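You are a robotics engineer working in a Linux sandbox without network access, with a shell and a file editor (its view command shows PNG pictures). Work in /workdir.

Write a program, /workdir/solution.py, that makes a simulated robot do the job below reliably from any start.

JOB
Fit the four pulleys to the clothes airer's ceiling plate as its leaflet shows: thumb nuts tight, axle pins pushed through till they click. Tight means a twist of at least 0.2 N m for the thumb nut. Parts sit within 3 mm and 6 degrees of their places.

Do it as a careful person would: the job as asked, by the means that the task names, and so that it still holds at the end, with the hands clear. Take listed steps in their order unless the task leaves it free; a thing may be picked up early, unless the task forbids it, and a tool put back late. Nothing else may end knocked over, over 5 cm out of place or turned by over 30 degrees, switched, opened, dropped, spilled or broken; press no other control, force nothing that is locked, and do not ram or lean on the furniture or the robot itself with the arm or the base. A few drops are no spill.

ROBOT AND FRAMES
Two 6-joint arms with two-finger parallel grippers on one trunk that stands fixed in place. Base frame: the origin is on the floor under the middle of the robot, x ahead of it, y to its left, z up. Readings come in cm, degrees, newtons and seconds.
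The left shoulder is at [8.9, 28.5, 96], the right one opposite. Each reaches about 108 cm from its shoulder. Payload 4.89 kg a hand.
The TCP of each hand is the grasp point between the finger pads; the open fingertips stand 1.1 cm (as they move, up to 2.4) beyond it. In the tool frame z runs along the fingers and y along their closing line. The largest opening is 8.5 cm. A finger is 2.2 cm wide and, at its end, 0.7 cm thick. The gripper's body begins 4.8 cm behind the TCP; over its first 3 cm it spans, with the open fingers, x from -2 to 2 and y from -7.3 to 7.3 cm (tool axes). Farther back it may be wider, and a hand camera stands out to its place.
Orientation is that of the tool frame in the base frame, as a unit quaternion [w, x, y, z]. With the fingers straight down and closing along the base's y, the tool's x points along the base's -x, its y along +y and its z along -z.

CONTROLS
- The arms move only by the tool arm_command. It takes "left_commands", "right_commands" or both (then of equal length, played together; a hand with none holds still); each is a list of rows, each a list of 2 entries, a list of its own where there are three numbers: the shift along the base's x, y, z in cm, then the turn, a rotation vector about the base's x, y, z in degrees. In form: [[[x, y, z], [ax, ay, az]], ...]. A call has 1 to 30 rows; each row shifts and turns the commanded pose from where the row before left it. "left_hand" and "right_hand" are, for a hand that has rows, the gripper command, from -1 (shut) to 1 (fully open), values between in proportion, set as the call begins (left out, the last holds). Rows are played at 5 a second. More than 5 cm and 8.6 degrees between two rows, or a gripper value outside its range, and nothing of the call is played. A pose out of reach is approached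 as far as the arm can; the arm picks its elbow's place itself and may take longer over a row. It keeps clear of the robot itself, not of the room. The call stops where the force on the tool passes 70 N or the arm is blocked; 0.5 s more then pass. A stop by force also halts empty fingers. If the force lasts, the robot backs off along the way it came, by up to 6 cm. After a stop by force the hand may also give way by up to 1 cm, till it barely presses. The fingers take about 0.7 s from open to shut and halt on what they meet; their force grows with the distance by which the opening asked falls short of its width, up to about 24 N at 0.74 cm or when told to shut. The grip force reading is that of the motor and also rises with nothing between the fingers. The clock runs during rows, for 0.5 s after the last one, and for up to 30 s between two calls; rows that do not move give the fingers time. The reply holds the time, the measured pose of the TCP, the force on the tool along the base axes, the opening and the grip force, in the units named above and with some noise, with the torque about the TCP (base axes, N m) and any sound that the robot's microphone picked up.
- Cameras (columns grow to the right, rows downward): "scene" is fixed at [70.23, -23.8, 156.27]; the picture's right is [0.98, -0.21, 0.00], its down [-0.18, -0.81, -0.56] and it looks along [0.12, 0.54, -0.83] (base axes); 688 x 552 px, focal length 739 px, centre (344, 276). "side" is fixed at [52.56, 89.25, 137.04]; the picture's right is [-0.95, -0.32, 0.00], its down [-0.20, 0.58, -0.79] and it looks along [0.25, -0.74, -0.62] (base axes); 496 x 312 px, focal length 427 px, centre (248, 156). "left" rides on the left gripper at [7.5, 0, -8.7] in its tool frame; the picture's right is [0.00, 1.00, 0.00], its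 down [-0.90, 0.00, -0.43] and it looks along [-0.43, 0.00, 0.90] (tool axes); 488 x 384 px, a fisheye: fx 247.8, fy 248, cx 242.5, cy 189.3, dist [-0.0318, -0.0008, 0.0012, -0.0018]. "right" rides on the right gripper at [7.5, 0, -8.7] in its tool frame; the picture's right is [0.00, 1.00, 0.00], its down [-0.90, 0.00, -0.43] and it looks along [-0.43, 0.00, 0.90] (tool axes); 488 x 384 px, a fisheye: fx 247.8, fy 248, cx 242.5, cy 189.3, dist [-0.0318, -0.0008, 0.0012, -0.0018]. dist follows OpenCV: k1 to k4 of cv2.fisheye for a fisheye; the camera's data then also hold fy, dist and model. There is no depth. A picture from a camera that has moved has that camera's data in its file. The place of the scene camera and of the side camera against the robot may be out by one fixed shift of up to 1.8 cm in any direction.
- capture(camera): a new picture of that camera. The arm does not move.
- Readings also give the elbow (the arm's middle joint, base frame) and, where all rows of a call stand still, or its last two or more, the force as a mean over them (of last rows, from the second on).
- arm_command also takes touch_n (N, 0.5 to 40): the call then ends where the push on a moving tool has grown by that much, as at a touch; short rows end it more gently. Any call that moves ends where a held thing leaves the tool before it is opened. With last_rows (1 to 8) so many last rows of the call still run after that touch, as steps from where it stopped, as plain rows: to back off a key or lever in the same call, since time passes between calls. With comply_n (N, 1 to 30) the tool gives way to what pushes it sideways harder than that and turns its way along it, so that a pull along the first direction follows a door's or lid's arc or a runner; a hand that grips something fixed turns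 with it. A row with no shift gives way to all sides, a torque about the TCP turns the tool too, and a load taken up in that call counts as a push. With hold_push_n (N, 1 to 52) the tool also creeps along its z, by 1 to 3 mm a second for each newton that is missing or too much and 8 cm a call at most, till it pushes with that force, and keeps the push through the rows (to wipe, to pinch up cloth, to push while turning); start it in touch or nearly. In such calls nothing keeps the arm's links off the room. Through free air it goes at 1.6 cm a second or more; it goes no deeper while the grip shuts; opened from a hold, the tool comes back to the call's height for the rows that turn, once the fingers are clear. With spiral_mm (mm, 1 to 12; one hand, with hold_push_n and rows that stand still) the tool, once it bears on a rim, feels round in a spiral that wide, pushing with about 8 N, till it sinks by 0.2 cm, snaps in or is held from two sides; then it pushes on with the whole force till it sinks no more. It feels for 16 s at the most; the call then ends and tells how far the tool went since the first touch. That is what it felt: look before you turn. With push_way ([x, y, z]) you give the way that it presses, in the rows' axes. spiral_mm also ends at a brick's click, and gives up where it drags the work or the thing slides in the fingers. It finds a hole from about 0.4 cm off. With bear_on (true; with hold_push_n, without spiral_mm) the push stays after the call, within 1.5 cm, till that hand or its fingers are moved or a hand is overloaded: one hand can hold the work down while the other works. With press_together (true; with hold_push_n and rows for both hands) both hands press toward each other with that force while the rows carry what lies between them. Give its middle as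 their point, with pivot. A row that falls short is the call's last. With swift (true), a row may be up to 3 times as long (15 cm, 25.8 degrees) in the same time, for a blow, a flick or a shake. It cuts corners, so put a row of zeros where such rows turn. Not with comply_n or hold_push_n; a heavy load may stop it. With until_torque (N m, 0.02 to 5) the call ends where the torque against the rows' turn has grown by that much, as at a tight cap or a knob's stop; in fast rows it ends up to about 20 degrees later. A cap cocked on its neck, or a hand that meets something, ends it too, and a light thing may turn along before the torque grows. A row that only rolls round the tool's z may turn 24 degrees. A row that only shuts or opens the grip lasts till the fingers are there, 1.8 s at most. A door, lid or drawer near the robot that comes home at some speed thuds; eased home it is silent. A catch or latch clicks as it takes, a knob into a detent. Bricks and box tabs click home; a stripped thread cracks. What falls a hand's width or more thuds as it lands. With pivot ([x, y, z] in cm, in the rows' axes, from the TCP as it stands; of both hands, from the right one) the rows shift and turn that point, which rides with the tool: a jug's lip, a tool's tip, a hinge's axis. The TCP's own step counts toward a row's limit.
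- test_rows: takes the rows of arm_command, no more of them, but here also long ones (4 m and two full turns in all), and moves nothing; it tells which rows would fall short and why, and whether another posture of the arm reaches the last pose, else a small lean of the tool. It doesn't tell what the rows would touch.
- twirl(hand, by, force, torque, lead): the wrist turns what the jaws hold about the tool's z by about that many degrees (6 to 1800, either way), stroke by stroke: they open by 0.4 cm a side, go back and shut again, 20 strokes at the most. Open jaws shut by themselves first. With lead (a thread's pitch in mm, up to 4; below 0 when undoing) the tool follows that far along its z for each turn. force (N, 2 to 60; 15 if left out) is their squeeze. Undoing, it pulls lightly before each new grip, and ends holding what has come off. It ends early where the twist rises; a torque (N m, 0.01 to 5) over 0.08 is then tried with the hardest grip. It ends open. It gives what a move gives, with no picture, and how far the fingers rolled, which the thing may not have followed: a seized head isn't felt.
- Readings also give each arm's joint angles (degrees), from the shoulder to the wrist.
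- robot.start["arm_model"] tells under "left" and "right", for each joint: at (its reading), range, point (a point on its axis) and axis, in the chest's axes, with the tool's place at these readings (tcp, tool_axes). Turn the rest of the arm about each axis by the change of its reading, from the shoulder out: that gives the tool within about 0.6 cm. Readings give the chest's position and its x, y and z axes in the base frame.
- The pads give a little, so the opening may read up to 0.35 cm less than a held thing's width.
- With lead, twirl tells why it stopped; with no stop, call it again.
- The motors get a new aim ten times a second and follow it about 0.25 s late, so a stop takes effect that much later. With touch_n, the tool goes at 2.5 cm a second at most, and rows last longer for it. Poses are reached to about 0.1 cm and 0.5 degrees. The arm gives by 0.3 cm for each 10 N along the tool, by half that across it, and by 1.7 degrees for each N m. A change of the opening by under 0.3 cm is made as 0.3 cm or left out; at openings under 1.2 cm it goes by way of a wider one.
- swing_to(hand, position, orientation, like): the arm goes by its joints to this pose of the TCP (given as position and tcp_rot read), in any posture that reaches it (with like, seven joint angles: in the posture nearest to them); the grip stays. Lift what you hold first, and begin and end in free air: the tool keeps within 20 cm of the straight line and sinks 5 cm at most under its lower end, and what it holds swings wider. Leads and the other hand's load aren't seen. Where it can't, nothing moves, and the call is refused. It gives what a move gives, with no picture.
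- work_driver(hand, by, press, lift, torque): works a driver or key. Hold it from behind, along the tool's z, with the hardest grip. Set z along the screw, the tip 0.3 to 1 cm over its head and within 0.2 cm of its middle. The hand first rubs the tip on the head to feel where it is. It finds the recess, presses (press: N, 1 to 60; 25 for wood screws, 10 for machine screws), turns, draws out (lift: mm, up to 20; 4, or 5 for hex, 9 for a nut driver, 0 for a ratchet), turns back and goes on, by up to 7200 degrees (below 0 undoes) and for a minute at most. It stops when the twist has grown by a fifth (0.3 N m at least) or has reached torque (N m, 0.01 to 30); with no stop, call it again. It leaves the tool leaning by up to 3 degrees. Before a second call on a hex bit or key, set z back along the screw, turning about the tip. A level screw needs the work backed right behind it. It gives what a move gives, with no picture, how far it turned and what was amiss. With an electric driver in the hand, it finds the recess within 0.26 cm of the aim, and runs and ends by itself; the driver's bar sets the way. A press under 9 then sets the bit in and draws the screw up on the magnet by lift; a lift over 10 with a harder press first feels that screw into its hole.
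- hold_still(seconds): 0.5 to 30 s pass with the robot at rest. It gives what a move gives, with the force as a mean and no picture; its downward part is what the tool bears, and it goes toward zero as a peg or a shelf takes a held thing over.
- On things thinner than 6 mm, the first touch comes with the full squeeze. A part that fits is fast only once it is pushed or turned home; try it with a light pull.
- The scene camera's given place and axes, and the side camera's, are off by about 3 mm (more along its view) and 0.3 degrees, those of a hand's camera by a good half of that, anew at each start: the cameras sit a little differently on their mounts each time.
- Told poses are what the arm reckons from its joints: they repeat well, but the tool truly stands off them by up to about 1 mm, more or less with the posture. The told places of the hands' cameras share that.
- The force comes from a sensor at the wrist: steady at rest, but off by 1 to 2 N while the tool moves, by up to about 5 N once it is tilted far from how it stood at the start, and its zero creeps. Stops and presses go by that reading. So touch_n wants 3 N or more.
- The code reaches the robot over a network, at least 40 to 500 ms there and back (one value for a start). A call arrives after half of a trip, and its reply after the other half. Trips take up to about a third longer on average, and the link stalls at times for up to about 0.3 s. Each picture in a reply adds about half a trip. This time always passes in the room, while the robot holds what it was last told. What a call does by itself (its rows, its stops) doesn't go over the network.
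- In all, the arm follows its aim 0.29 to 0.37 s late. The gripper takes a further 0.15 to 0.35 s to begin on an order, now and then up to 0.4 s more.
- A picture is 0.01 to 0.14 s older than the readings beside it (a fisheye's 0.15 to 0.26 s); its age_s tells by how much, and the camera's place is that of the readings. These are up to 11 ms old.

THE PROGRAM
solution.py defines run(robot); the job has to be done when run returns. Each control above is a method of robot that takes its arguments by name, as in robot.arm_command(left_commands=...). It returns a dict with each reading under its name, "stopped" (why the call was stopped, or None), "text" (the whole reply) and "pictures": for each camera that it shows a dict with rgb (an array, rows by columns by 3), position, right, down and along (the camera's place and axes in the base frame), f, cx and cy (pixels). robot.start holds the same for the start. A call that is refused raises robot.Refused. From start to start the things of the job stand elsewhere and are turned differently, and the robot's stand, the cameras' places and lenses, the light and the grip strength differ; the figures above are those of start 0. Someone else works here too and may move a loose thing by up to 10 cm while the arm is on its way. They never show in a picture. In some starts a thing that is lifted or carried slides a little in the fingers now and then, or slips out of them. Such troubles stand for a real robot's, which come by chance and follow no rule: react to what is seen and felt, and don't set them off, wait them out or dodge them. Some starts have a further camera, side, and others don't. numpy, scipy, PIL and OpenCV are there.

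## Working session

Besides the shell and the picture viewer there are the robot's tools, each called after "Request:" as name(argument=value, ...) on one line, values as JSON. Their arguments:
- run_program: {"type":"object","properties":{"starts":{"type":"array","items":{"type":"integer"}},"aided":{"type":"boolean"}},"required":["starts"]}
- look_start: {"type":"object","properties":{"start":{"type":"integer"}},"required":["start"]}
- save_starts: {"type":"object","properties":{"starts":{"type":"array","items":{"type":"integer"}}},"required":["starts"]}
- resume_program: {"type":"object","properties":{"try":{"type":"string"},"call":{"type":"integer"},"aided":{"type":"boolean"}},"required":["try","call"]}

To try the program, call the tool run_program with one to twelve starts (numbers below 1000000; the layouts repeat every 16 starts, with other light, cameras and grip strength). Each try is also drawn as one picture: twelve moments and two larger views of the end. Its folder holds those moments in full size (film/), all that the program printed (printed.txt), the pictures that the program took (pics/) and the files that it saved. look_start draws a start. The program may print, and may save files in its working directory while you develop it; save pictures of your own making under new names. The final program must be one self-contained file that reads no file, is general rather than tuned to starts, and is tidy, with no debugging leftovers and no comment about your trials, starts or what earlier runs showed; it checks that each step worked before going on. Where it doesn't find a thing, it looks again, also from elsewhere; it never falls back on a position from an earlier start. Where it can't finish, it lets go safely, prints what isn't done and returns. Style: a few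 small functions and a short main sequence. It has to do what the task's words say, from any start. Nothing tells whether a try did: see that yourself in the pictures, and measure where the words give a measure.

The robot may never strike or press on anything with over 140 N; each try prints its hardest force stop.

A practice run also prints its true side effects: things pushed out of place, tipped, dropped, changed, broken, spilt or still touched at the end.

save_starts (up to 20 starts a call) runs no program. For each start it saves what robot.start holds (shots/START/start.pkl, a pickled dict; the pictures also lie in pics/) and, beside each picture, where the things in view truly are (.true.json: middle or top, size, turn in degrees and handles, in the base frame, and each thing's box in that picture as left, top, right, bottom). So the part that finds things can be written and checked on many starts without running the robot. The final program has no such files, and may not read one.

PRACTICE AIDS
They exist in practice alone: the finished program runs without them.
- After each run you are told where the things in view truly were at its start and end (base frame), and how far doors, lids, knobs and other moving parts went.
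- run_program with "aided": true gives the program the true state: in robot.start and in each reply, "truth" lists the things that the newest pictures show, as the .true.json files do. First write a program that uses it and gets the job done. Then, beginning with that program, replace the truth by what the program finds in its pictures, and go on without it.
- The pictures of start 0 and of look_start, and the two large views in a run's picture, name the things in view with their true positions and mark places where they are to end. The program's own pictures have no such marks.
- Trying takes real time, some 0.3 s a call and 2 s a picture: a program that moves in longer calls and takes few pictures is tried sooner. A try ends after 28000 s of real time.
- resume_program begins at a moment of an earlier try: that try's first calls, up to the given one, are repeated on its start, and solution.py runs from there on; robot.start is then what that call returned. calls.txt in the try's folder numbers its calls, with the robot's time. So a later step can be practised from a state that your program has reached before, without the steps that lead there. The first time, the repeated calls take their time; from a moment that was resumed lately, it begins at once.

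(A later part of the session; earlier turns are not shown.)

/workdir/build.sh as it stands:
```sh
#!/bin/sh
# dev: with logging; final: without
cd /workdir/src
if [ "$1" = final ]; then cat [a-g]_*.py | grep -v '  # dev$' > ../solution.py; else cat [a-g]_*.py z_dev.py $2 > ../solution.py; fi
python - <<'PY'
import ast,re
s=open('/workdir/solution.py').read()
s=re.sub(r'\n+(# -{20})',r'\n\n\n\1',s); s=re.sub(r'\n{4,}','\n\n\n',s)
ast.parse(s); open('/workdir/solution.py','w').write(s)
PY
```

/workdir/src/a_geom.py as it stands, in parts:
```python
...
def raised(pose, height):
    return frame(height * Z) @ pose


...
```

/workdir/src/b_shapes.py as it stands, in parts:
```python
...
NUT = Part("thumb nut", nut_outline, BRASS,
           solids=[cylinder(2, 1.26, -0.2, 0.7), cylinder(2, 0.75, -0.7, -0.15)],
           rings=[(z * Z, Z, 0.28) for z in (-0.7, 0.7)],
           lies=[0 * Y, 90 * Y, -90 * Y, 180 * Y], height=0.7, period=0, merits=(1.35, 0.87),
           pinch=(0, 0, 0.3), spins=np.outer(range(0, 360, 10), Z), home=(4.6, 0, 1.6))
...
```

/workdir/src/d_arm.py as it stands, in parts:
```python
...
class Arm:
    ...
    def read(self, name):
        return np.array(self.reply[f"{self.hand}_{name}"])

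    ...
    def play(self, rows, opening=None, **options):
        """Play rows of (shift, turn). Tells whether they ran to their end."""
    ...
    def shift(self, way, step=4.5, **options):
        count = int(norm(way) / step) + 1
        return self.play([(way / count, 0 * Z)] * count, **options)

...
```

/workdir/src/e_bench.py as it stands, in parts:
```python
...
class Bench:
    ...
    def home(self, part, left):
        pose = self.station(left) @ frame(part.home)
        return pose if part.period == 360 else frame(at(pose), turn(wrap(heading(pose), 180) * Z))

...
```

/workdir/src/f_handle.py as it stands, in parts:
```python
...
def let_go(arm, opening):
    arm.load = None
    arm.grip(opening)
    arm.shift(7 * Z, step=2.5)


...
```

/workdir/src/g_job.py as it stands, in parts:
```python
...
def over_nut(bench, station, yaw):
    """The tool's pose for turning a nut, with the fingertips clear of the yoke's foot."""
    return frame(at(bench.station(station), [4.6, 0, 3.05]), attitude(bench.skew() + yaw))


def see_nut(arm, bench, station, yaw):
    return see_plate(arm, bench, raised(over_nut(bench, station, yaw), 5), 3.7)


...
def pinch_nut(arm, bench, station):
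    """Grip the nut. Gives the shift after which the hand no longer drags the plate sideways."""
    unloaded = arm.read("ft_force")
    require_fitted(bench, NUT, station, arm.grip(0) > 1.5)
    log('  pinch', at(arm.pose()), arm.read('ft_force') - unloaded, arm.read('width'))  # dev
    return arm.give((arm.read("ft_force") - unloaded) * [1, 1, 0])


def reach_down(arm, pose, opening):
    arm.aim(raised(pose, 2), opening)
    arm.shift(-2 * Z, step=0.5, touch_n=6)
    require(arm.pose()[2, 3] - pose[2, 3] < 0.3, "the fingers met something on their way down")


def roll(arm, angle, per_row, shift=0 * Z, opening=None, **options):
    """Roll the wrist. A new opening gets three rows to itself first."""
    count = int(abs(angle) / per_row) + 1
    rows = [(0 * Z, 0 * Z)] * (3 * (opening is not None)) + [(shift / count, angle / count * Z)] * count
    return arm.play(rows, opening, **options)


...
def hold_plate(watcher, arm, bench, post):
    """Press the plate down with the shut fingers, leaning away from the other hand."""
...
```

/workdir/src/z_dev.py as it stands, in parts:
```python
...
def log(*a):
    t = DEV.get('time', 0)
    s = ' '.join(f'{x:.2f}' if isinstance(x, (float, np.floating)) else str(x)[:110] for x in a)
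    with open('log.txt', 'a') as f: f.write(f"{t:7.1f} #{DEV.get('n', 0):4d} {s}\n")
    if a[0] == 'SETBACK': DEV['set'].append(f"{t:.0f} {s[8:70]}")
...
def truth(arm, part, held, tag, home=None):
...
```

View /workdir/runs/028_start456/film.png

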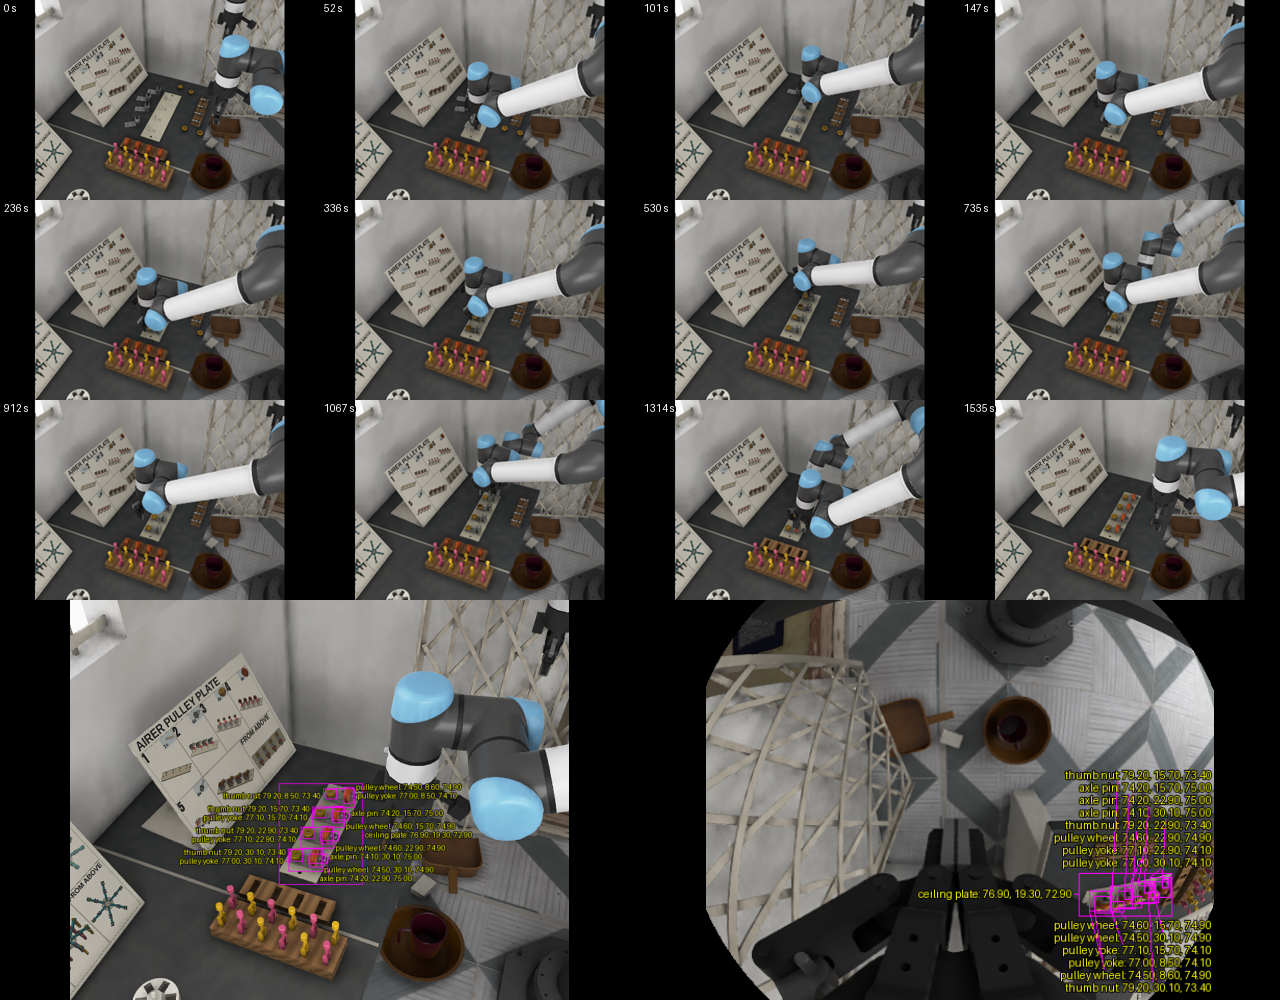

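```bash
cd /workdir; grep -n twirl runs/028_start456/calls.txt | tr '\n' ';'; echo; for d in runs/028_*; do echo -n "$d $(grep -c twirl $d/calls.txt); "; done; echo; for d in runs/02[357]_*; do echo -n "$(grep -c twirl $d/calls.txt) "; done; ls dev; python dev/sum.py 023 | sed 's/np.float64//g' | sed 's/.*grip/grip/; s/ w .*//'
```

```text
318:318 648.0 s twirl;326:326 674.8 s twirl;334:334 697.6 s twirl;345:345 714.8 s twirl;353:353 730.5 s twirl;362:362 755.9 s twirl;369:369 777.6 s twirl;379:379 794.0 s twirl;386:386 816.0 s twirl;397:397 833.2 s twirl;405:405 848.9 s twirl;412:412 863.5 s twirl;420:420 879.2 s twirl;429:429 897.8 s twirl;453:453 940.8 s twirl;460:460 956.1 s twirl;467:467 970.5 s twirl;476:476 987.1 s twirl;483:483 1002.0 s twirl;508:508 1046.6 s twirl;515:515 1061.0 s twirl;524:524 1077.8 s twirl;532:532 1102.5 s twirl;540:540 1125.3 s twirl;
runs/028_start448 5; runs/028_start449 4; runs/028_start451 5; runs/028_start452 6; runs/028_start454 5; runs/028_start455 10; runs/028_start456 24; runs/028_start457 6; runs/028_start458 4; runs/028_start461 10; runs/028_start466 5; runs/028_start469 4; 
6 4 5 4 11 9 11 7 4 5 4 5 4 4 5 12 11 7 12 4 4 4 5 0 5 5 4 7 5 7 5 11 4 4 6 5 a0.txt
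a1.txt
arm0.py
arm1.py
base.py
big.py
cal1.npy
cal1.py
cal2.py
cal3.py
cal4.py
cam.py
crop.py
data.py
drops.py
e1.py
e10.py
e2.py
e26.py
e27.py
e28.py
e29.py
e3.py
e30.py
e31.py
e32.py
e4.py
e5.py
e6.py
e7.py
e8.py
e9.py
exp1.py
exp2.py
exp3.py
final_028.py
g1.py
mc.py
mont.py
mounts.pkl
nd.py
off.py
p1.py
pq.py
pq2.py
rd.py
reach.py
reach2.py
reach3.py
samp.py
solid.py
sub.py
sum.py
t1.py
t2.py
t3.py
t4.py
t5.py
t6.py
t7.py
t8.py
t9.py
t_shift.py
u1.py
u10.py
u2.py
u2b0.txt
u2b1.txt
u3.py
u3r.py
u4.py
u4_all.txt
u5.py
u6.py
u7.py
u8.py
u9.py
vis.py
grip 37.4
     .30T-13 .30F-30 .28T-5 .30T-17 .30F-30 .28T-1
grip 26.6
     .30T-7 .30T-25 .30T-18 .30T-18
grip 34.9
     .30F-37 .28T-10 .30T-30 .30T-18 .30T-29
grip 41.1
     .30T-9 .30T-14 .30T-23 .30T-18
grip 21.4
     .30F-49 .28F-30 .25F-31 .23T-2 .30F-30 .28F-30 .25T-4 .30F-30 .28F-30 .25T-4 .30T-10
grip 28.0
     .30F-37 .28T-15 .30F-50 .28F-30 .25F-32 .23T-2 .30F-30 .28T-11 .30T-22
grip 22.4
     .30F-30 .28F-30 .25T-27 .30T-46 .30F-30 .28F-30 .25F-32 .23T-2 .30F-30 .28F-36 .25T-7
grip 25.5
     .30T-11 .30F-30 .28T-7 .30F-30 .28T-6 .30F-30 .28T-5
grip 41.6
     .30T-26 .30T-24 .30T-19 .30T-34
grip 38.0
     .30F-30 .28T-5 .30T-29 .30T-20 .30T-29
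grip 43.4
     .30T-14 .30T-14 .30T-24 .30T-15
grip 35.2
     .30T-9 .30F-36 .28T-8 .30T-22 .30T-14
```

```bash
cd /workdir; cat > dev/t_tw.py <<'E'

_resume = dev_resume
def still(arm, n=6):
    arm.play([(0 * Z, 0 * Z)] * n)
    return arm.read('ft_torque'), arm.read('ft_force')
def curve(left, right, bench, station, height, yaw, steps=16, step=4):
    hold_plate(left, right, bench, (-3.3, -14.9, 90))
    see_nut(left, bench, station, yaw)
    reach_down(left, raised(over_nut(bench, station, yaw), height - 3.05), 3.7)
    t0, f0 = still(left)
    left.shift(pinch_nut(left, bench, station))
    t, f = still(left)
    log('CURVE', station, height, yaw, 'grip', left.read('grasp_force'), 't0', t0, 'after pinch', t - t0, f - f0)
    for k in range(steps):
        roll(left, -step, 2)
        t, f = still(left, 4)
        log('   ', (k + 1) * step, t - t0, f - f0, left.read('width'))
    let_go(left, 3.7)
    truth(left, NUT, None, 'twisted', bench.home(NUT, station))
def dev_resume(steps, left, right, bench):
    steps = _resume(steps, left, right, bench)
    return steps[:9] + [("curve", curve, -10.8, 3.05, -75), ("curve", curve, -10.8, 2.9, -75), ("curve", curve, -10.8, 3.3, -75),
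                        ("curve", curve, -3.6, 3.05, -75), ("curve", curve, -3.6, 3.05, -20)]
E
./build.sh dev ../dev/t_tw.py
```

```text
(no output)
```

Request:
run_program(starts=[456], aided=true)

```text
start 456: the program ran to its end; ended at 944 s after 539 calls; force stops 0; side effects: none; picture: runs/029_start456/film.png
truly, at the start (base frame, cm): ceiling plate middle [76.5, 19.3, 72.9], turned -89.0 degrees; pulley yoke middle [87.2, 29.8, 73.7], turned -55.0 degrees; pulley wheel middle [68.8, 41.0, 74.4], turned -89.0 degrees; pulley yoke middle [87.0, 19.5, 73.7], turned -73.0 degrees; pulley wheel middle [73.8, 41.1, 74.4], turned -89.0 degrees; pulley yoke middle [89.2, 12.8, 73.7], turned -81.0 degrees; pulley wheel middle [78.8, 41.2, 74.4], turned -89.0 degrees; pulley yoke middle [86.3, 6.0, 73.7], turned -86.0 degrees; pulley wheel middle [83.8, 41.3, 74.4], turned -89.0 degrees; thumb nut middle [56.8, 23.9, 72.7], turned -86.0 degrees; axle pin middle [60.5, 18.1, 73.5], turned -89.0 degrees; thumb nut middle [68.4, -0.3, 72.7], turned 168.0 degrees; axle pin middle [60.6, 13.1, 73.5], turned -89.0 degrees; thumb nut middle [63.9, 23.9, 72.7], turned 136.0 degrees; axle pin middle [60.6, 8.1, 73.5], turned -89.0 degrees; thumb nut middle [74.8, -2.0, 72.7], turned -152.0 degrees
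truly, at the end (base frame, cm): ceiling plate middle [76.7, 19.3, 72.9], turned -89.0 degrees; pulley yoke middle [76.8, 30.1, 74.1], turned -89.0 degrees; pulley wheel middle [68.8, 41.0, 74.4], turned -89.0 degrees; pulley yoke middle [76.8, 23.0, 74.1], turned -89.0 degrees; pulley wheel middle [73.8, 41.1, 74.4], turned -89.0 degrees; pulley yoke middle [76.9, 15.7, 74.1], turned -89.0 degrees; pulley wheel middle [78.8, 41.2, 74.4], turned -89.0 degrees; pulley yoke middle [77.0, 8.5, 74.1], turned -89.0 degrees; pulley wheel middle [83.8, 41.3, 74.4], turned -89.0 degrees; thumb nut middle [79.0, 23.0, 73.4], turned -77.0 degrees; axle pin middle [60.5, 18.1, 73.5], turned -89.0 degrees; thumb nut middle [79.1, 8.6, 73.4], turned 179.0 degrees; axle pin middle [60.6, 13.1, 73.5], turned -89.0 degrees; thumb nut middle [78.9, 30.2, 73.4], turned 141.0 degrees; axle pin middle [60.6, 8.1, 73.5], turned -89.0 degrees; thumb nut middle [79.0, 15.8, 73.4], turned -140.0 degrees
All four pulleys are fitted, the nuts tight and the pins home.
END 943.7
```

```bash
cd /workdir; grep "TRUE run down\|TRUE placed thumb\|take thumb" runs/029_start456/log.txt | cut -c1-140; sed -n '/STEP curve/,$p' runs/029_start456/log.txt | cut -c1-130
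```

```text
  134.4 #  89 take thumb nut [64.06 23.93 74.77] -15.00 [ 0. -0.  0.] [ 0.02 -0.03  0.06] [-0.4  0.1  0.8]
  149.5 # 102    TRUE placed thumb nut [-0.2   0.02 -0.07] yaw 151.00 tilt 0 [73.3, 74.7]
  238.1 # 135    TRUE run down thumb nut [-0.1  -0.01 -0.67] yaw 141.00 tilt 0 [72.7, 74.1]
  250.8 # 141 take thumb nut [56.89 23.9  74.77] -15.02 [ 0. -0.  0.] [-0.01 -0.01  0.02] [-0.7  1.3 -0.6]
  266.9 # 154    TRUE placed thumb nut [-0.22  0.   -0.07] yaw -72.00 tilt 0 [73.3, 74.7]
  356.4 # 188    TRUE run down thumb nut [-0.13 -0.01 -0.67] yaw -77.00 tilt 0 [72.7, 74.1]
  369.4 # 194 take thumb nut [74.95 -1.97 74.77] -29.97 [ 0. -0.  0.] [0.01 0.   0.01] [-0.3  0.7  0.7]
  385.9 # 209    TRUE placed thumb nut [-0.19  0.01 -0.07] yaw -122.00 tilt 0 [73.3, 74.7]
  474.9 # 244    TRUE run down thumb nut [-0.11  0.11 -0.67] yaw -132.00 tilt 0 [72.7, 74.1]
  487.4 # 250 take thumb nut [68.51 -0.32 74.77] -35.44 [ 0. -0.  0.] [ 0.02 -0.01  0.07] [ 0.5  1.1 -0.6]
  502.0 # 263    TRUE placed thumb nut [-0.21  0.02 -0.07] yaw -162.00 tilt 0 [73.3, 74.7]
  591.5 # 298    TRUE run down thumb nut [-0.09  0.1  -0.67] yaw -171.00 tilt 0 [72.7, 74.1]
  597.9 # 300 STEP curve
  600.1 # 302 plate [76.81 19.32 72.47] 0.50 1.00
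  609.7 # 307 hold [ 0.01 -0.   -0.13] [ 0.2 -0.1  1.7]
  614.5 # 311   hold [-0.02 -0.03 -0.15] [-2.  -2.  38.2]
  616.6 # 313 plate [76.8  19.34 72.47] 0.57 0.98
  626.7 # 319   pinch [79.19  8.44 75.58] [-4.2 -1.3  0.2] 2.57
  629.5 # 321 CURVE -10.80 3.05 -75 grip 24.6 t0 [-0.12  0.18  0.02] after pinch [0.08 0.07 0.04] [-2.  -2.4  0.6]
  632.3 # 323     4 [ 0.05 -0.19  0.05] [ 0.6  1.8 -0.1] 2.61
  635.1 # 325     8 [ 0.06 -0.06  0.06] [ 3.1  0.7 -0.6] 2.61
  638.0 # 327     12 [ 0.15 -0.15  0.03] [ 1.5  0.2 -1.2] 2.61
  641.6 # 329     16 [ 0.05 -0.08 -0.01] [-2.9 -1.5 -0.3] 2.57
  644.5 # 331     20 [ 0.16 -0.14 -0.03] [-3.1 -1.5 -1. ] 2.54
  647.2 # 333     24 [ 0.03 -0.11  0.08] [-2.5 -1.3 -0.5] 2.54
  650.0 # 335     28 [ 0.05 -0.12  0.09] [-3.9 -1.2 -1.4] 2.57
  652.9 # 337     32 [ 0.1  -0.13  0.09] [-1.1  2.5 -0.8] 2.57
  655.6 # 339     36 [ 0.06 -0.28  0.08] [-3.1 -1.5 -0.7] 2.61
  658.5 # 341     40 [ 0.04 -0.19  0.04] [-2.2 -0.4 -1. ] 2.61
  661.3 # 343     44 [ 0.   -0.3   0.03] [-1.3 -1.1 -0.3] 2.61
  664.2 # 345     48 [-0.06 -0.13  0.01] [-3.6 -0.2 -0.6] 2.57
  667.0 # 347     52 [ 0.13 -0.26 -0.05] [-2.3  2.2 -1.3] 2.57
  669.8 # 349     56 [ 0.06 -0.26  0.06] [ 2.5 -0.3 -0.1] 2.54
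  672.7 # 351     60 [ 0.09 -0.2   0.11] [-3.3 -2.2 -0.8] 2.54
  675.5 # 353     64 [ 0.02 -0.25  0.11] [ 1.7 -0.6 -0.5] 2.57
  679.2 # 356    TRUE twisted thumb nut [-0.15  0.04 -0.67] yaw -176.00 tilt 0 [72.7, 74.1]
  679.2 # 356 STEP curve
  681.8 # 358 plate [76.84 19.33 72.47] 0.44 1.00
  689.5 # 363   pinch [79.17  8.5  75.36] [-4.2 -0.9  1.3] 2.54
  692.4 # 365 CURVE -10.80 2.90 -75 grip 24.7 t0 [-0.09  0.08  0.02] after pinch [0.03 0.12 0.06] [-2.4 -1.6  1.4]
  695.2 # 367     4 [ 0.11 -0.07  0.09] [-2.8 -1.9 -0.5] 2.57
  698.0 # 369     8 [0.07 0.13 0.09] [-1.9 -2.2 -0.8] 2.57
  700.8 # 371     12 [0.05 0.   0.06] [-2.8 -1.9 -0.6] 2.61
  703.7 # 373     16 [ 0.03 -0.16  0.05] [-1.8 -0.6 -0.7] 2.61
  706.5 # 375     20 [ 0.02 -0.11 -0.01] [-1.7 -0.7 -0.7] 2.57
  709.3 # 377     24 [ 0.04 -0.02 -0.02] [-3.4 -0.7  0. ] 2.54
  712.1 # 379     28 [0.04 0.   0.07] [-3.2  0.4 -0.7] 2.54
  714.9 # 381     32 [-0.03  0.03  0.14] [-2.   1.4 -0.7] 2.54
  717.7 # 383     36 [ 0.04 -0.12  0.09] [-4.8  1.3 -1.3] 2.57
  720.5 # 385     40 [0.06 0.03 0.06] [-3.4 -1.5 -1.1] 2.61
  723.3 # 387     44 [ 0.03 -0.14  0.07] [ 0.4  2.5 -0.5] 2.61
  726.1 # 389     48 [ 0.09 -0.07  0.03] [-1.8  2.9 -0.9] 2.61
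  728.9 # 391     52 [ 0.12  0.12 -0.06] [0.6 2.7 0. ] 2.57
  731.7 # 393     56 [ 0.12  0.06 -0.08] [-0.3  2.7 -0.6] 2.54
  734.5 # 395     60 [-0.14 -0.17  0.06] [-0.3  0.  -1.2] 2.54
  737.5 # 397     64 [0.18 0.05 0.14] [-2.2 -1.8 -0.6] 2.57
  740.3 # 400    TRUE twisted thumb nut [-0.17  0.06 -0.67] yaw -179.00 tilt 0 [72.7, 74.1]
  740.3 # 400 STEP curve
  742.9 # 402 plate [76.84 19.33 72.47] 0.48 1.00
  751.7 # 408   pinch [79.15  8.48 75.79] [-3.6 -0.9  2. ] 2.54
  754.5 # 410 CURVE -10.80 3.30 -75 grip 24.9 t0 [-0.06 -0.07  0.03] after pinch [-0.08  0.06 -0.02] [-1.6 -1.4  1. ]
  757.3 # 412     4 [-0.06  0.09  0.12] [-0.2 -0.7 -1.1] 2.57
  760.1 # 414     8 [-0.04  0.16  0.11] [ 0.5 -0.8 -0.9] 2.57
  762.9 # 416     12 [-0.07  0.23  0.1 ] [-0.6 -0.4  0. ] 2.61
  765.7 # 418     16 [-0.07  0.19  0.08] [ 0.  -2.2 -1.1] 2.61
  768.5 # 420     20 [-0.04  0.25  0.03] [-1.2  1.5 -1.5] 2.61
  771.3 # 422     24 [0.01 0.24 0.  ] [-2.6  1.4  0.9] 2.57
  775.0 # 424     28 [-0.1   0.07 -0.06] [-0.7  0.5 -0.7] 2.54
  777.8 # 426     32 [-0.05  0.17  0.06] [-0.2 -1.6 -1. ] 2.54
  780.6 # 428     36 [-0.04 -0.14  0.16] [-0.4  2.9 -0.2] 2.57
  783.4 # 430     40 [-0.12  0.14  0.1 ] [-1.1 -0.4 -0.6] 2.57
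  786.2 # 432     44 [0.08 0.1  0.1 ] [ 2.3  2.  -0.8] 2.61
  789.0 # 434     48 [0.06 0.1  0.03] [ 0.5 -2.3 -0.5] 2.61
  791.8 # 436     52 [ 0.08  0.05 -0.01] [ 1.5  2.2 -0.3] 2.61
  794.6 # 438     56 [-0.19  0.04 -0.08] [-0.1 -0.3 -0.5] 2.57
  797.5 # 440     60 [-0.08 -0.05 -0.01] [ 3.6  0.4 -1.2] 2.54
  801.1 # 442     64 [0.04 0.18 0.08] [ 0.9 -1.2 -1.2] 2.54
  804.0 # 445    TRUE twisted thumb nut [-0.18  0.05 -0.67] yaw 179.00 tilt 0 [72.7, 74.1]
  804.0 # 445 STEP curve
  806.6 # 447 plate [76.84 19.3  72.47] 0.47 1.00
  813.0 # 451   pinch [79.1  15.74 75.47] [-2.5  0.5  1. ] 2.61
  815.8 # 453 CURVE -3.60 3.05 -75 grip 24.7 t0 [-0.01  0.05  0.02] after pinch [-0.18  0.18  0.03] [-2.9  0.   1.2]
  818.6 # 455     4 [ 0.02 -0.02  0.05] [-2.8 -1.3  0.6] 2.57
  821.4 # 457     8 [-0.04 -0.02 -0.03] [-3.6  0.6  0.6] 2.57
  824.2 # 459     12 [-0.03 -0.05  0.05] [-2.2 -0.7  0.7] 2.54
  827.0 # 461     16 [-0.03  0.08  0.09] [-2.8  0.9 -0.6] 2.54
  829.8 # 463     20 [-0.01  0.19  0.1 ] [-0.6 -1.  -0.6] 2.57
  832.6 # 465     24 [ 0.06 -0.03  0.14] [-3.3  1.2 -0.4] 2.57
  835.5 # 467     28 [ 0.01 -0.15  0.07] [-3.7  1.   0. ] 2.61
  838.4 # 469     32 [-0.03  0.1   0.05] [-2.5 -0.9  0.7] 2.61
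  841.2 # 471     36 [-0.12  0.07 -0.01] [-2.8  2.5  0. ] 2.61
  845.2 # 473     40 [-0.08  0.2  -0.05] [-0.9  0.7 -0.3] 2.57
  848.0 # 475     44 [ 0.01 -0.03 -0.05] [-3.   1.1 -0.1] 2.57
  850.8 # 477     48 [-0.15 -0.09  0.11] [-2.6 -0.6  0.5] 2.54
  853.7 # 479     52 [-0.07 -0.1   0.12] [-4.3  1.9  0.8] 2.57
  856.5 # 481     56 [-0.02  0.12  0.1 ] [-3.4  2.6  0. ] 2.57
  859.3 # 483     60 [-0.06 -0.06  0.11] [-1.9  0.1  0.4] 2.61
  862.1 # 485     64 [ 0.   -0.05  0.1 ] [-0.7  3.   0.7] 2.61
  865.8 # 488    TRUE twisted thumb nut [-0.22  0.08 -0.67] yaw -138.00 tilt 0 [72.7, 74.1]
  865.8 # 488 STEP curve
  869.8 # 490 plate [76.82 19.31 72.47] 0.52 0.94
  878.4 # 496   pinch [79.17 15.69 75.45] [-0.2 -1.1  0. ] 2.61
  881.2 # 498 CURVE -3.60 3.05 -20 grip 25.4 t0 [-0.12 -0.02  0.01] after pinch [ 0.11  0.03 -0.03] [ 0.  -2.2 -0.5]
  884.0 # 500     4 [ 0.13  0.1  -0.01] [-0.1 -2.8 -0.7] 2.61
  886.8 # 502     8 [ 0.06  0.03 -0.03] [-0.7 -2.4 -0.4] 2.57
  889.6 # 504     12 [0.05 0.04 0.04] [ 0.2 -5.2 -0.5] 2.54
  892.4 # 506     16 [0.02 0.02 0.16] [-0.1 -2.5 -0.3] 2.54
  895.2 # 508     20 [-0.01  0.04  0.15] [-0.9 -2.3 -0.6] 2.57
  898.0 # 510     24 [-0.11 -0.01  0.13] [-1.2 -3.1 -0.4] 2.57
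  900.8 # 512     28 [-0.06  0.13  0.1 ] [-0.8 -2.5  0.2] 2.61
  903.6 # 514     32 [-0.05 -0.06  0.1 ] [-2.5 -1.5  0.2] 2.61
  906.5 # 516     36 [-0.06  0.09  0.06] [-4.  -2.9  0.8] 2.61
  909.2 # 518     40 [0.13 0.13 0.  ] [-3.5 -3.4 -0.1] 2.57
  912.0 # 520     44 [-0.09  0.12  0.06] [-4.4 -3.   0.7] 2.54
  914.8 # 522     48 [0.21 0.   0.12] [-3.7 -3.8  0.4] 2.54
  917.6 # 524     52 [ 0.   -0.04  0.14] [-3.9 -3.2  0. ] 2.57
  920.4 # 526     56 [0.04 0.01 0.12] [-2.7 -3.  -0.3] 2.61
  923.2 # 528     60 [-0.07 -0.03  0.09] [-4.3 -1.3  0. ] 2.61
  926.0 # 530     64 [-0.01  0.22  0.05] [-4.4 -1.5  0.6] 2.61
  929.7 # 533    TRUE twisted thumb nut [-0.2   0.07 -0.67] yaw -140.00 tilt 0 [72.7, 74.1]
```

```bash
cd /workdir; for f in $(grep -l "TRUE twisted" runs/*/log.txt); do echo $f; grep "TRUE run down\|TRUE placed thumb\|TRUE twisted\|  twist \|TRUE tight" $f | sed 's/thumb nut \[[^]]*\]//; s/tilt.*//; s/\[.*//' | cut -c14-70 | tr -s ' ' | tr '\n' ';'; echo; done | cut -c1-1200; ls runs/028_start456; cat runs/028_start456/printed.txt
```

```text
runs/017_start208/log.txt
 TRUE placed yaw -171.00 ; TRUE run down yaw -171.00 ; TRUE placed yaw 165.00 ; TRUE run down yaw 163.00 ; TRUE placed yaw -3.00 ; TRUE run down yaw -3.00 ; TRUE placed yaw -96.00 ; TRUE run down yaw -99.00 ; twist -0.21 stopped in row 6 (left hand): the torque g; TRUE twisted yaw 176.00 ; twist -0.28 stopped in row 3 (left hand): the torque g; TRUE twisted yaw 173.00 ; twist -0.15 stopped in row 11 (left hand): the torque ; TRUE twisted yaw 165.00 ; twist -0.27 stopped in row 3 (left hand): the torque g; TRUE twisted yaw 163.00 ; twist -0.27 stopped in row 3 (left hand): the torque g; TRUE twisted yaw 162.00 ; twist -0.27 stopped in row 3 (left hand): the torque g; TRUE twisted yaw 162.00 ; twist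 -0.22 stopped in row 3 (left hand): the torque g; TRUE twisted yaw 162.00 ; twist -0.13 stopped in row 3 (left hand): the torque g; TRUE twisted yaw 162.00 ; twist -0.07 stopped in row 3 (left hand): the torque g; TRUE twisted yaw 162.00 ; twist -0.13 stopped in row 4 (left hand): the torque g; TRUE twisted yaw 161.00 ; twist -0.09 stopped in row 3 (left hand): the torque g; TRUE twisted yaw 161.00 ; twist -0.21 stopped in row 3 (left hand): the torque g; TRUE twisted yaw 161.00 ; twist -
runs/017_start210/log.txt
 TRUE placed yaw -49.00 ; TRUE run down yaw 1.00 ; TRUE placed yaw -105.00 ; TRUE run down yaw -109.00 ; TRUE placed yaw 64.00 ; TRUE run down yaw 61.00 ; TRUE placed yaw 44.00 ; TRUE run down yaw 40.00 ; twist 0.03 None -119.74 ; TRUE twisted yaw -59.00 ; twist 0.02 None -119.74 ; TRUE twisted yaw -119.00 ; twist 0.04 None -120.25 ; TRUE twisted yaw -179.00 ; twist 0.03 None -119.90 ; TRUE twisted yaw 121.00 ; twist 0.02 None -119.84 ; TRUE twisted yaw 61.00 ; twist 0.03 None -120.00 ; TRUE twisted yaw 2.00 ; twist 0.04 None -120.25 ; TRUE twisted yaw -58.00 ; twist 0.03 None -119.59 ; TRUE twisted yaw -118.00 ; twist 0.03 None -119.74 ; TRUE twisted yaw -179.00 ; twist 0.03 None -120.00 ; TRUE twisted yaw 121.00 ; twist 0.02 None -119.74 ; TRUE twisted yaw 62.00 ; twist 0.00 None -120.00 ; TRUE twisted yaw 2.00 ; twist 0.03 None -120.10 ; TRUE twisted yaw -58.00 ; twist 0.03 None -120.10 ; TRUE twisted yaw -118.00 ; twist 0.04 None -119.90 ; TRUE twisted yaw -178.00 ; twist 0.02 None -120.00 ; TRUE twisted yaw 122.00 ; twist 0.04 None -120.00 ; TRUE twisted yaw 63.00 ; twist 0.02 None -119.90 ; TRUE twisted yaw 3.00 ; twist 0.14 None -119.90 ; TRUE twisted yaw -57.00 ; twist -0.2
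runs/018_start210/log.txt
 TRUE placed yaw -48.00 ; TRUE run down yaw -55.00 ; TRUE placed yaw -105.00 ; TRUE run down yaw -112.00 ; TRUE placed yaw 65.00 ; TRUE run down yaw 32.00 ; TRUE placed yaw 20.00 ; TRUE run down yaw 15.00 ; twist 0.24 -71.20 ; twist 0.42 -83.03 ; TRUE twisted yaw -96.00 ; twist 0.35 -71.45 ; TRUE twisted yaw -146.00 ; twist 0.11 -71.86 ; twist 0.36 -83.35 ; TRUE twisted yaw 22.00 ;
runs/019_start225/log.txt
 TRUE placed yaw 142.00 ; TRUE run down yaw 137.00 ; twist 0.17 -91.62 ; twist 0.38 -103.07 ; TRUE twisted yaw 124.00 ;
runs/019_start226/log.txt
 TRUE placed yaw -48.00 ; TRUE run down yaw -51.00 ; twist 0.24 -85.38 ; twist 0.12 -97.70 ; twist 0.26 -108.96 ; twist 0.31 -85.06 ; TRUE twisted yaw -66.00 ;
runs/019_start227/log.txt
 TRUE placed yaw -26.00 ; TRUE run down yaw -37.00 ; twist 0.26 -86.19 ; twist 0.38 -97.79 ; TRUE twisted yaw -47.00 ;
runs/019_start228/log.txt
 TRUE placed yaw -96.00 ; TRUE run down yaw -103.00 ; twist 0.04 -83.84 ; twist 0.22 -95.19 ; twist 0.27 -106.93 ; twist 0.16 -83.35 ; twist 0.06 -95.59 ; twist 0.27 -106.83 ; twist 0.19 -83.35 ; twist 0.02 -95.68 ; twist 0.23 -107.09 ; twist 0.22 -83.35 ; twist 0.07 -95.68 ; twist 0.30 -106.99 ; twist 0.18 -83.51 ; twist 0.06 -95.43 ; twist 0.26 -106.99 ; twist 0.16 -82.87 ; twist 0.06 -94.78 ; twist 0.32 -106.58 ; TRUE twisted yaw -117.00 ;
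runs/019_start229/log.txt
 TRUE placed yaw -145.00 ; TRUE run down yaw -142.00 ; twist 0.17 -84.41 ; twist 0.30 -95.91 ; twist 0.13 -107.98 ; twist -0.06 -84.49 ; twist 0.33 -96.08 ; TRUE twisted yaw -164.00 ;
runs/019_start231/log.txt
 TRUE placed yaw 10.00 ; TRUE run down yaw 12.00 ; twist 0.19 -80.43 ; twist 0.22 -92.43 ; twist 0.10 -104.54 ; twist 0.18 -80.99 ; twist 0.20 -92.75 ; twist 0.07 -104.63 ; twist 0.08 -80.59 ; twist 0.27 -92.11 ; twist 0.13 -104.38 ; twist 0.05 -80.59 ; twist 0.32 -92.43 ; TRUE twisted yaw -9.00 ;
runs/019_start232/log.txt
 TRUE placed yaw 134.00 ; TRUE run down yaw 126.00 ; twist 0.41 -85.54 ; TRUE twisted yaw 114.00 ;
runs/019_start233/log.txt
 TRUE placed yaw -154.00 ; TRUE run down yaw -161.00 ; twist 0.21 -75.71 ; twist 0.06 -87.89 ; twist 0.34 -99.33 ; TRUE twisted yaw -171.00 ;
runs/019_start234/log.txt
 TRUE placed yaw 30.00 ; TRUE run down yaw 26.00 ; twist 0.25 -86.92 ; twist 0.46 -98.60 ; TRUE twisted yaw 8.00 ;
runs/020_start304/log.txt
 TRUE placed yaw -172.00 ; TRUE run down yaw 175.00 ; TRUE placed yaw 168.00 ; TRUE run down yaw 174.00 ; TRUE placed yaw -3.00 ; TRUE run down yaw -13.00 ; TRUE placed yaw -97.00 ; TRUE run down yaw -108.00 ; twist 0.32 False -30.15 ; twist 0.30 False -29.74 ; twist 0.27 True -13.69 ; TRUE twisted yaw 173.00 ; twist 0.32 False -29.72 ; twist 0.30 False -29.72 ; twist 0.27 True -4.37 ; TRUE twisted yaw 153.00 ; twist 0.32 False -30.01 ; twist 0.30 False -29.53 ; twist 0.27 False -29.28 ; twist 0.25 False -29.44 ; twist 0.32 False -29.48 ; twist 0.30 False -29.64 ; twist 0.27 False -29.32 ; twist 0.25 False -29.48 ; twist 0.32 False -29.32 ; twist 0.30 False -29.48 ; twist 0.27 False -29.80 ; twist 0.25 True -1.84 ; TRUE twisted yaw -25.00 ; twist 0.32 False -29.34 ; twist 0.30 False -29.67 ; twist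 0.27 False -29.83 ; twist 0.25 False -29.92 ; twist 0.32 False -29.42 ; twist 0.30 True -1.63 ; TRUE twisted yaw -114.00 ;
runs/020_start305/log.txt
 TRUE placed yaw -22.00 ; TRUE run down yaw -36.00 ; TRUE placed yaw 138.00 ; TRUE run down yaw 136.00 ; TRUE placed yaw 11.00 ; TRUE run down yaw 7.00 ; TRUE placed yaw 147.00 ; TRUE run down yaw 143.00 ; twist 0.32 True -3.34 ; TRUE twisted yaw -43.00 ; twist 0.32 True -23.23 ; TRUE twisted yaw 117.00 ; twist 0.32 False -29.56 ; twist 0.30 True -4.02 ; TRUE twisted yaw -14.00 ; twist 0.32 True -17.99 ; TRUE twisted yaw 121.00 ;
runs/020_start306/log.txt
 TRUE placed yaw -48.00 ; TRUE run down yaw -63.00 ; TRUE placed yaw -104.00 ; TRUE run down yaw -155.00 ; TRUE placed yaw 62.00 ; TRUE run down yaw 59.00 ; TRUE placed yaw 45.00 ; TRUE run down yaw 40.00 ; twist 0.32 True -7.16 ; TRUE twisted yaw -71.00 ; twist 0.32 True -11.50 ; TRUE twisted yaw -166.00 ; twist 0.32 True -18.74 ; TRUE twisted yaw 36.00 ; twist 0.32 False -30.18 ; twist 0.30 True -7.27 ; TRUE twisted yaw 18.00 ;
runs/020_start307/log.txt
 TRUE placed yaw -27.00 ; TRUE run down yaw -44.00 ; TRUE placed yaw 156.00 ; TRUE run down yaw 111.00 ; TRUE placed yaw -90.00 ; TRUE run down yaw -119.00 ; TRUE placed yaw 27.00 ; TRUE run down yaw 25.00 ; twist 0.32 True -28.89 ; TRUE twisted yaw -64.00 ; twist 0.32 True -18.72 ; TRUE twisted yaw 96.00 ; twist 0.32 True -18.77 ; TRUE twisted yaw -141.00 ; twist 0.32 True -18.62 ; TRUE twisted yaw 5.00 ;
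runs/020_start309/log.txt
 TRUE placed yaw -140.00 ; TRUE run down yaw -142.00 ; TRUE placed yaw 19.00 ; TRUE run down yaw 9.00 ; TRUE placed yaw 167.00 ; TRUE run down yaw 154.00 ; TRUE placed yaw -42.00 ; TRUE run down yaw -43.00 ; twist 0.32 False -29.71 ; twist 0.30 False -29.96 ; twist 0.27 True -12.27 ; TRUE twisted yaw -158.00 ; twist 0.32 False -29.55 ; twist 0.30 False -29.62 ; twist 0.27 False -29.39 ; twist 0.25 False -29.46 ; twist 0.32 False -29.70 ; twist 0.30 False -29.45 ; twist 0.27 True -3.72 ; TRUE twisted yaw 3.00 ; twist 0.32 False -29.53 ; twist 0.30 False -29.69 ; twist 0.27 True -3.79 ; TRUE twisted yaw 152.00 ; twist 0.32 False -29.62 ; twist 0.30 False -29.87 ; twist 0.27 True -5.19 ; TRUE twisted yaw -61.00 ;
runs/020_start310/log.txt
 TRUE placed yaw 79.00 ; TRUE run down yaw 65.00 ; TRUE placed yaw 52.00 ; TRUE run down yaw 51.00 ; TRUE placed yaw 42.00 ; TRUE run down yaw 45.00 ; TRUE placed yaw -53.00 ; TRUE run down yaw -55.00 ; twist 0.32 True -27.32 ; TRUE twisted yaw 60.00 ; twist 0.32 True -20.74 ; TRUE twisted yaw 32.00 ; twist 0.32 False -29.62 ; twist 0.30 True -1.65 ; TRUE twisted yaw 20.00 ; twist 0.32 False -29.68 ; twist 0.30 True -10.87 ; TRUE twisted yaw -78.00 ;
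runs/020_start313/log.txt
 TRUE placed yaw 57.00 ; TRUE run down yaw 49.00 ; TRUE placed yaw -156.00 ; TRUE run down yaw -161.00 ; TRUE placed yaw -138.00 ; TRUE run down yaw -140.00 ; TRUE placed yaw 39.00 ; TRUE run down yaw 37.00 ; twist 0.32 True -7.71 ; TRUE twisted yaw 37.00 ; twist 0.32 True -9.78 ; TRUE twisted yaw -178.00 ; twist 0.32 True -18.77 ; TRUE twisted yaw -165.00 ; twist 0.32 True -19.50 ; TRUE twisted yaw 14.00 ;
runs/020_start314/log.txt
 TRUE placed yaw 34.00 ; TRUE run down yaw 25.00 ; TRUE placed yaw -60.00 ; TRUE run down yaw -67.00 ; TRUE placed yaw -132.00 ; TRUE run down yaw -139.00 ; TRUE placed yaw 153.00 ; TRUE run down yaw 148.00 ; twist 0.32 True -11.47 ; TRUE twisted yaw 13.00 ; twist 0.32 True -14.34 ; TRUE twisted yaw -81.00 ; twist 0.32 False -29.78 ; twist 0.30 True -3.22 ; TRUE twisted yaw -159.00 ; twist 0.32 True -18.64 ; TRUE twisted yaw 124.00 ;
runs/020_start315/log.txt
 TRUE placed yaw 37.00 ; TRUE run down yaw 30.00 ; TRUE placed yaw 134.00 ; TRUE run down yaw 134.00 ; TRUE placed yaw 103.00 ; TRUE run down yaw 102.00 ; TRUE placed yaw 12.00 ; TRUE run down yaw 6.00 ; twist 0.32 True -14.48 ; TRUE twisted yaw 21.00 ; twist 0.32 False -29.90 ; twist 0.30 True -6.67 ; TRUE twisted yaw 118.00 ; twist 0.32 False -29.75 ; twist 0.30 True -8.08 ; TRUE twisted yaw 83.00 ; twist 0.32 False -30.19 ; twist 0.30 True -12.97 ; TRUE twisted yaw -11.00 ;
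runs/020_start317/log.txt
 TRUE placed yaw -13.00 ; TRUE run down yaw -12.00 ; TRUE placed yaw 122.00 ; TRUE run down yaw 112.00 ; TRUE placed yaw -29.00 ; TRUE run down yaw -33.00 ; TRUE placed yaw 121.00 ; TRUE run down yaw 123.00 ; twist 0.32 True -27.07 ; TRUE twisted yaw -32.00 ; twist 0.32 True -14.46 ; TRUE twisted yaw 102.00 ; twist 0.32 True -15.79 ; TRUE twisted yaw -50.00 ; twist 0.32 True -19.04 ; TRUE twisted yaw 100.00 ;
runs/020_start318/log.txt
 TRUE placed yaw 16.00 ; TRUE run down yaw 13.00 ; TRUE placed yaw 154.00 ; TRUE run down yaw 146.00 ; TRUE placed yaw -74.00 ; TRUE run down yaw -75.00 ; TRUE placed yaw -145.00 ; TRUE run down yaw -146.00 ; twist 0.32 False -29.15 ; twist 0.30 True -2.33 ; TRUE twisted yaw -6.00 ; twist 0.32 True -13.18 ; TRUE twisted yaw 133.00 ; twist 0.32 False -29.72 ; twist 0.30 True -4.21 ; TRUE twisted yaw -98.00 ; twist 0.32 True -19.01 ; TRUE twisted yaw -172.00 ;
runs/020_start319/log.txt
 TRUE placed yaw 165.00 ; TRUE run down yaw 157.00 ; TRUE placed yaw 15.00 ; TRUE run down yaw 12.00 ; TRUE placed yaw -175.00 ; TRUE run down yaw -179.00 ; TRUE placed yaw 56.00 ; TRUE run down yaw 52.00 ; twist 0.32 True -7.75 ; TRUE twisted yaw 145.00 ; twist 0.32 True -13.19 ; TRUE twisted yaw -2.00 ; twist 0.32 True -16.57 ; TRUE twisted yaw 157.00 ; twist 0.32 True -20.63 ; TRUE twisted yaw 31.00 ;
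runs/021_start304/log.txt
 TRUE placed yaw -171.00 ; TRUE run down yaw 176.00 ; TRUE twisted yaw 174.00 ; TRUE twisted yaw 173.00 ; TRUE twisted yaw 173.00 ; TRUE twisted yaw 173.00 ;
runs/021_start309/log.txt
 TRUE placed yaw -143.00 ; TRUE run down yaw -143.00 ; TRUE twisted yaw -157.00 ; TRUE twisted yaw -158.00 ; TRUE twisted yaw -158.00 ; TRUE twisted yaw -158.00 ;
runs/021_start310/log.txt
 TRUE placed yaw 53.00 ; TRUE run down yaw 51.00 ; TRUE twisted yaw 34.00 ; TRUE twisted yaw 34.00 ; TRUE twisted yaw 33.00 ; TRUE twisted yaw 33.00 ;
runs/021_start315/log.txt
 TRUE placed yaw 38.00 ; TRUE run down yaw 33.00 ; TRUE twisted yaw 21.00 ; TRUE twisted yaw 20.00 ; TRUE twisted yaw 20.00 ; TRUE twisted yaw 20.00 ;
runs/021_start321/log.txt
 TRUE placed yaw 137.00 ; TRUE run down yaw 132.00 ; TRUE twisted yaw 125.00 ; TRUE twisted yaw 119.00 ; TRUE twisted yaw 111.00 ; TRUE twisted yaw 111.00 ;
runs/021_start322/log.txt
 TRUE placed yaw -50.00 ; TRUE run down yaw -54.00 ; TRUE twisted yaw -72.00 ; TRUE twisted yaw -76.00 ; TRUE twisted yaw -77.00 ; TRUE twisted yaw -77.00 ;
runs/021_start323/log.txt
 TRUE placed yaw -24.00 ; TRUE run down yaw -23.00 ; TRUE twisted yaw -37.00 ; TRUE twisted yaw -39.00 ; TRUE twisted yaw -39.00 ; TRUE twisted yaw -40.00 ;
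runs/021_start324/log.txt
 TRUE placed yaw -70.00 ; TRUE run down yaw -81.00 ; TRUE twisted yaw -86.00 ; TRUE twisted yaw -87.00 ; TRUE twisted yaw -87.00 ; TRUE twisted yaw -87.00 ;
runs/021_start327/log.txt
 TRUE placed yaw 15.00 ; TRUE run down yaw 3.00 ; TRUE twisted yaw -4.00 ; TRUE twisted yaw -5.00 ; TRUE twisted yaw -5.00 ; TRUE twisted yaw -5.00 ;
runs/021_start328/log.txt
 TRUE placed yaw 157.00 ; TRUE run down yaw 147.00 ; TRUE twisted yaw 142.00 ; TRUE twisted yaw 141.00 ; TRUE twisted yaw 140.00 ; TRUE twisted yaw 140.00 ;
runs/021_start332/log.txt
 TRUE placed yaw -161.00 ; TRUE run down yaw -175.00 ; TRUE twisted yaw -176.00 ; TRUE twisted yaw -176.00 ; TRUE twisted yaw -177.00 ; TRUE twisted yaw -177.00 ;
runs/021_start336/log.txt
 TRUE placed yaw -172.00 ; TRUE run down yaw 176.00 ; TRUE twisted yaw 172.00 ; TRUE twisted yaw 171.00 ; TRUE twisted yaw 170.00 ; TRUE twisted yaw 170.00 ;
runs/022_start304/log.txt
 TRUE placed yaw 167.00 ; TRUE run down yaw 157.00 ; twist 0.30 False -29.92 ; TRUE twisted yaw 153.00 ; twist 0.28 False -34.32 ; TRUE twisted yaw 152.00 ; twist 0.25 True -5.56 ; TRUE twisted yaw 152.00 ;
runs/022_start309/log.txt
 TRUE placed yaw -82.00 ; TRUE run down yaw -78.00 ; twist 0.30 False -30.27 ; TRUE twisted yaw -92.00 ; twist 0.28 False -33.04 ; TRUE twisted yaw -97.00 ; twist 0.25 True -14.03 ; TRUE twisted yaw -97.00 ;
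runs/022_start321/log.txt
 TRUE placed yaw 134.00 ; TRUE run down yaw 129.00 ; twist 0.30 True -24.79 ; TRUE twisted yaw 119.00 ;
runs/022_start322/log.txt
 TRUE placed yaw -130.00 ; TRUE run down yaw -134.00 ; twist 0.30 True -25.37 ; TRUE twisted yaw -145.00 ;
runs/022_start323/log.txt
 TRUE placed yaw 154.00 ; TRUE run down yaw 145.00 ; twist 0.30 True -14.19 ; TRUE twisted yaw 139.00 ;
runs/022_start332/log.txt
 TRUE placed yaw -175.00 ; TRUE run down yaw -179.00 ; twist 0.30 False -29.96 ; TRUE twisted yaw 171.00 ; twist 0.28 False -37.41 ; TRUE twisted yaw 170.00 ; twist 0.25 True -16.90 ; TRUE twisted yaw 170.00 ;
runs/022_start336/log.txt
 TRUE placed yaw 9.00 ; TRUE run down yaw 6.00 ; twist 0.30 False -35.49 ; TRUE twisted yaw -7.00 ; twist 0.28 False -43.79 ; TRUE twisted yaw -8.00 ; twist 0.25 True -14.86 ; TRUE twisted yaw -8.00 ;
runs/029_start456/log.txt
 TRUE placed yaw 151.00 ; TRUE run down yaw 141.00 ; TRUE placed yaw -72.00 ; TRUE run down yaw -77.00 ; TRUE placed yaw -122.00 ; TRUE run down yaw -132.00 ; TRUE placed yaw -162.00 ; TRUE run down yaw -171.00 ; TRUE twisted yaw -176.00 ; TRUE twisted yaw -179.00 ; TRUE twisted yaw 179.00 ; TRUE twisted yaw -138.00 ; TRUE twisted yaw -140.00 ;
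calls.txt
film
film.png
pics
printed.txt
solution.py
While trying to tighten thumb nut 4: the thumb nut does not get tight.
While trying to tighten thumb nut 4: the thumb nut does not get tight.
All four pulleys are fitted, the nuts tight and the pins home.
```

```bash
cd /workdir; sed -n '/^def tighten/,/^def astride/p' runs/021_start304/solution.py | head -50; sed -n '/^def tighten/,/^def /p' runs/020_start304/solution.py; grep -A8 "def twist" runs/020_start304/solution.py runs/021_start304/solution.py | cut -d- -f2- | head -30; grep -h -B1 -A14 "STEP tighten" runs/021_start304/log.txt | cut -c1-160 | head -40
```

```text
def tighten(left, right, bench, station):
    """Twist the nut tight and a little on, with the camera turned away from the holding hand."""
    hold_plate(left, right, bench, (-3.3, -14.9, 90))
    left.go(raised(over_nut(bench, station, -75), 5), 3.7)
    bench.find_plate(left.look())
    for twist in (0.32, 0.3, 0.27, 0.25):
        reach_down(left, over_nut(bench, station, -75), 3.7)
        left.shift(pinch_nut(left, bench, station))
        tight = not roll(left, -30, 4, until_torque=twist)
        log('  twist', twist, tight, yaw_and_lean(left.pose())[0] - bench.skew() + 75, left.read('ft_force'), left.read('grasp_force'))  # dev
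        roll(left, -10 * tight, 4)
        let_go(left, 3.7)
        if tight:
            truth(left, NUT, None, 'twisted', bench.home(NUT, station))  # dev
            return
    raise Setback("the thumb nut does not get tight")


def astride(bench, station, gap):
def tighten(left, right, bench, station):
    """Twist the nut tight and a little on, with the camera turned away from the holding hand."""
    hold_plate(left, right, bench, (-3.3, -14.9, 90))
    left.go(raised(over_nut(bench, station, -75), 5), 3.7)
    bench.find_plate(left.look())
    for twist in (0.32, 0.3, 0.27, 0.25):
        reach_down(left, over_nut(bench, station, -75), 3.7)
        left.shift(pinch_nut(left, bench, station))
        tight = not roll(left, -30, 4, until_torque=twist)
        log('  twist', twist, tight, yaw_and_lean(left.pose())[0] - bench.skew() + 75, left.read('ft_force'), left.read('grasp_force'))  # dev
        roll(left, -10 * tight, 4)
        let_go(left, 3.7)
        if tight:
            truth(left, NUT, None, 'twisted', bench.home(NUT, station))  # dev
            return
    raise Setback("the thumb nut does not get tight")


def astride(bench, station, gap):
  180.4 #  99    TRUE run down thumb nut [-0.08 -0.02 -0.6 ] yaw 176.00 tilt 0 [72.7, 74.1]
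  180.4 #  99 STEP tighten thumb nut 1
  186.0 # 101 plate [78.63 26.42 72.4 ] 4.41 0.98
  193.3 # 104 hold [-0.02 -0.03 -0.02] [-0.2  0.   0.7]
  198.1 # 108   hold [-0.05 -0.07 -0.04] [-2.1 -2.7 37.4]
  201.1 # 110 plate [78.6  26.41 72.4 ] 4.35 1.00
  207.8 # 115   pinch [80.57 30.16 75.37] [-2.8 -0.3  0.5] 2.57
  214.9 # 120 keys ['stopped', 'text', 'time', 'left_position', 'left_tcp_rot', 'left_ft_force', 'left_mean force', 'left_ft_torq ['left_grasp_force', 'left_joi
  214.9 # 120 TORQUE plain 21.7 [ 0.   -0.02  1.    0.1   0.14  0.1   0.04]
  218.2 # 123    TRUE twisted thumb nut [-0.18 -0.07 -0.6 ] yaw 174.00 tilt 0 [72.7, 74.1]
  223.4 # 126   pinch [80.6  30.12 75.3 ] [-4.4  0.1  0.8] 2.6
  231.6 # 135 TORQUE steps 22.1 [0.01 0.01 0.03 0.09 0.22 0.25 0.23 0.19 0.12 0.1 ]
  234.2 # 138    TRUE twisted thumb nut [-0.18 -0.07 -0.6 ] yaw 173.00 tilt 0 [72.7, 74.1]
  241.2 # 143   pinch [80.57 30.19 75.29] [-2.4 -0.8 -0.9] 2.6
  245.1 # 147 TORQUE fast 21.6 [ 0.02 -0.02  0.13  0.06  0.07]
  247.9 # 150    TRUE twisted thumb nut [-0.18 -0.07 -0.6 ] yaw 173.00 tilt 0 [72.7, 74.1]
```

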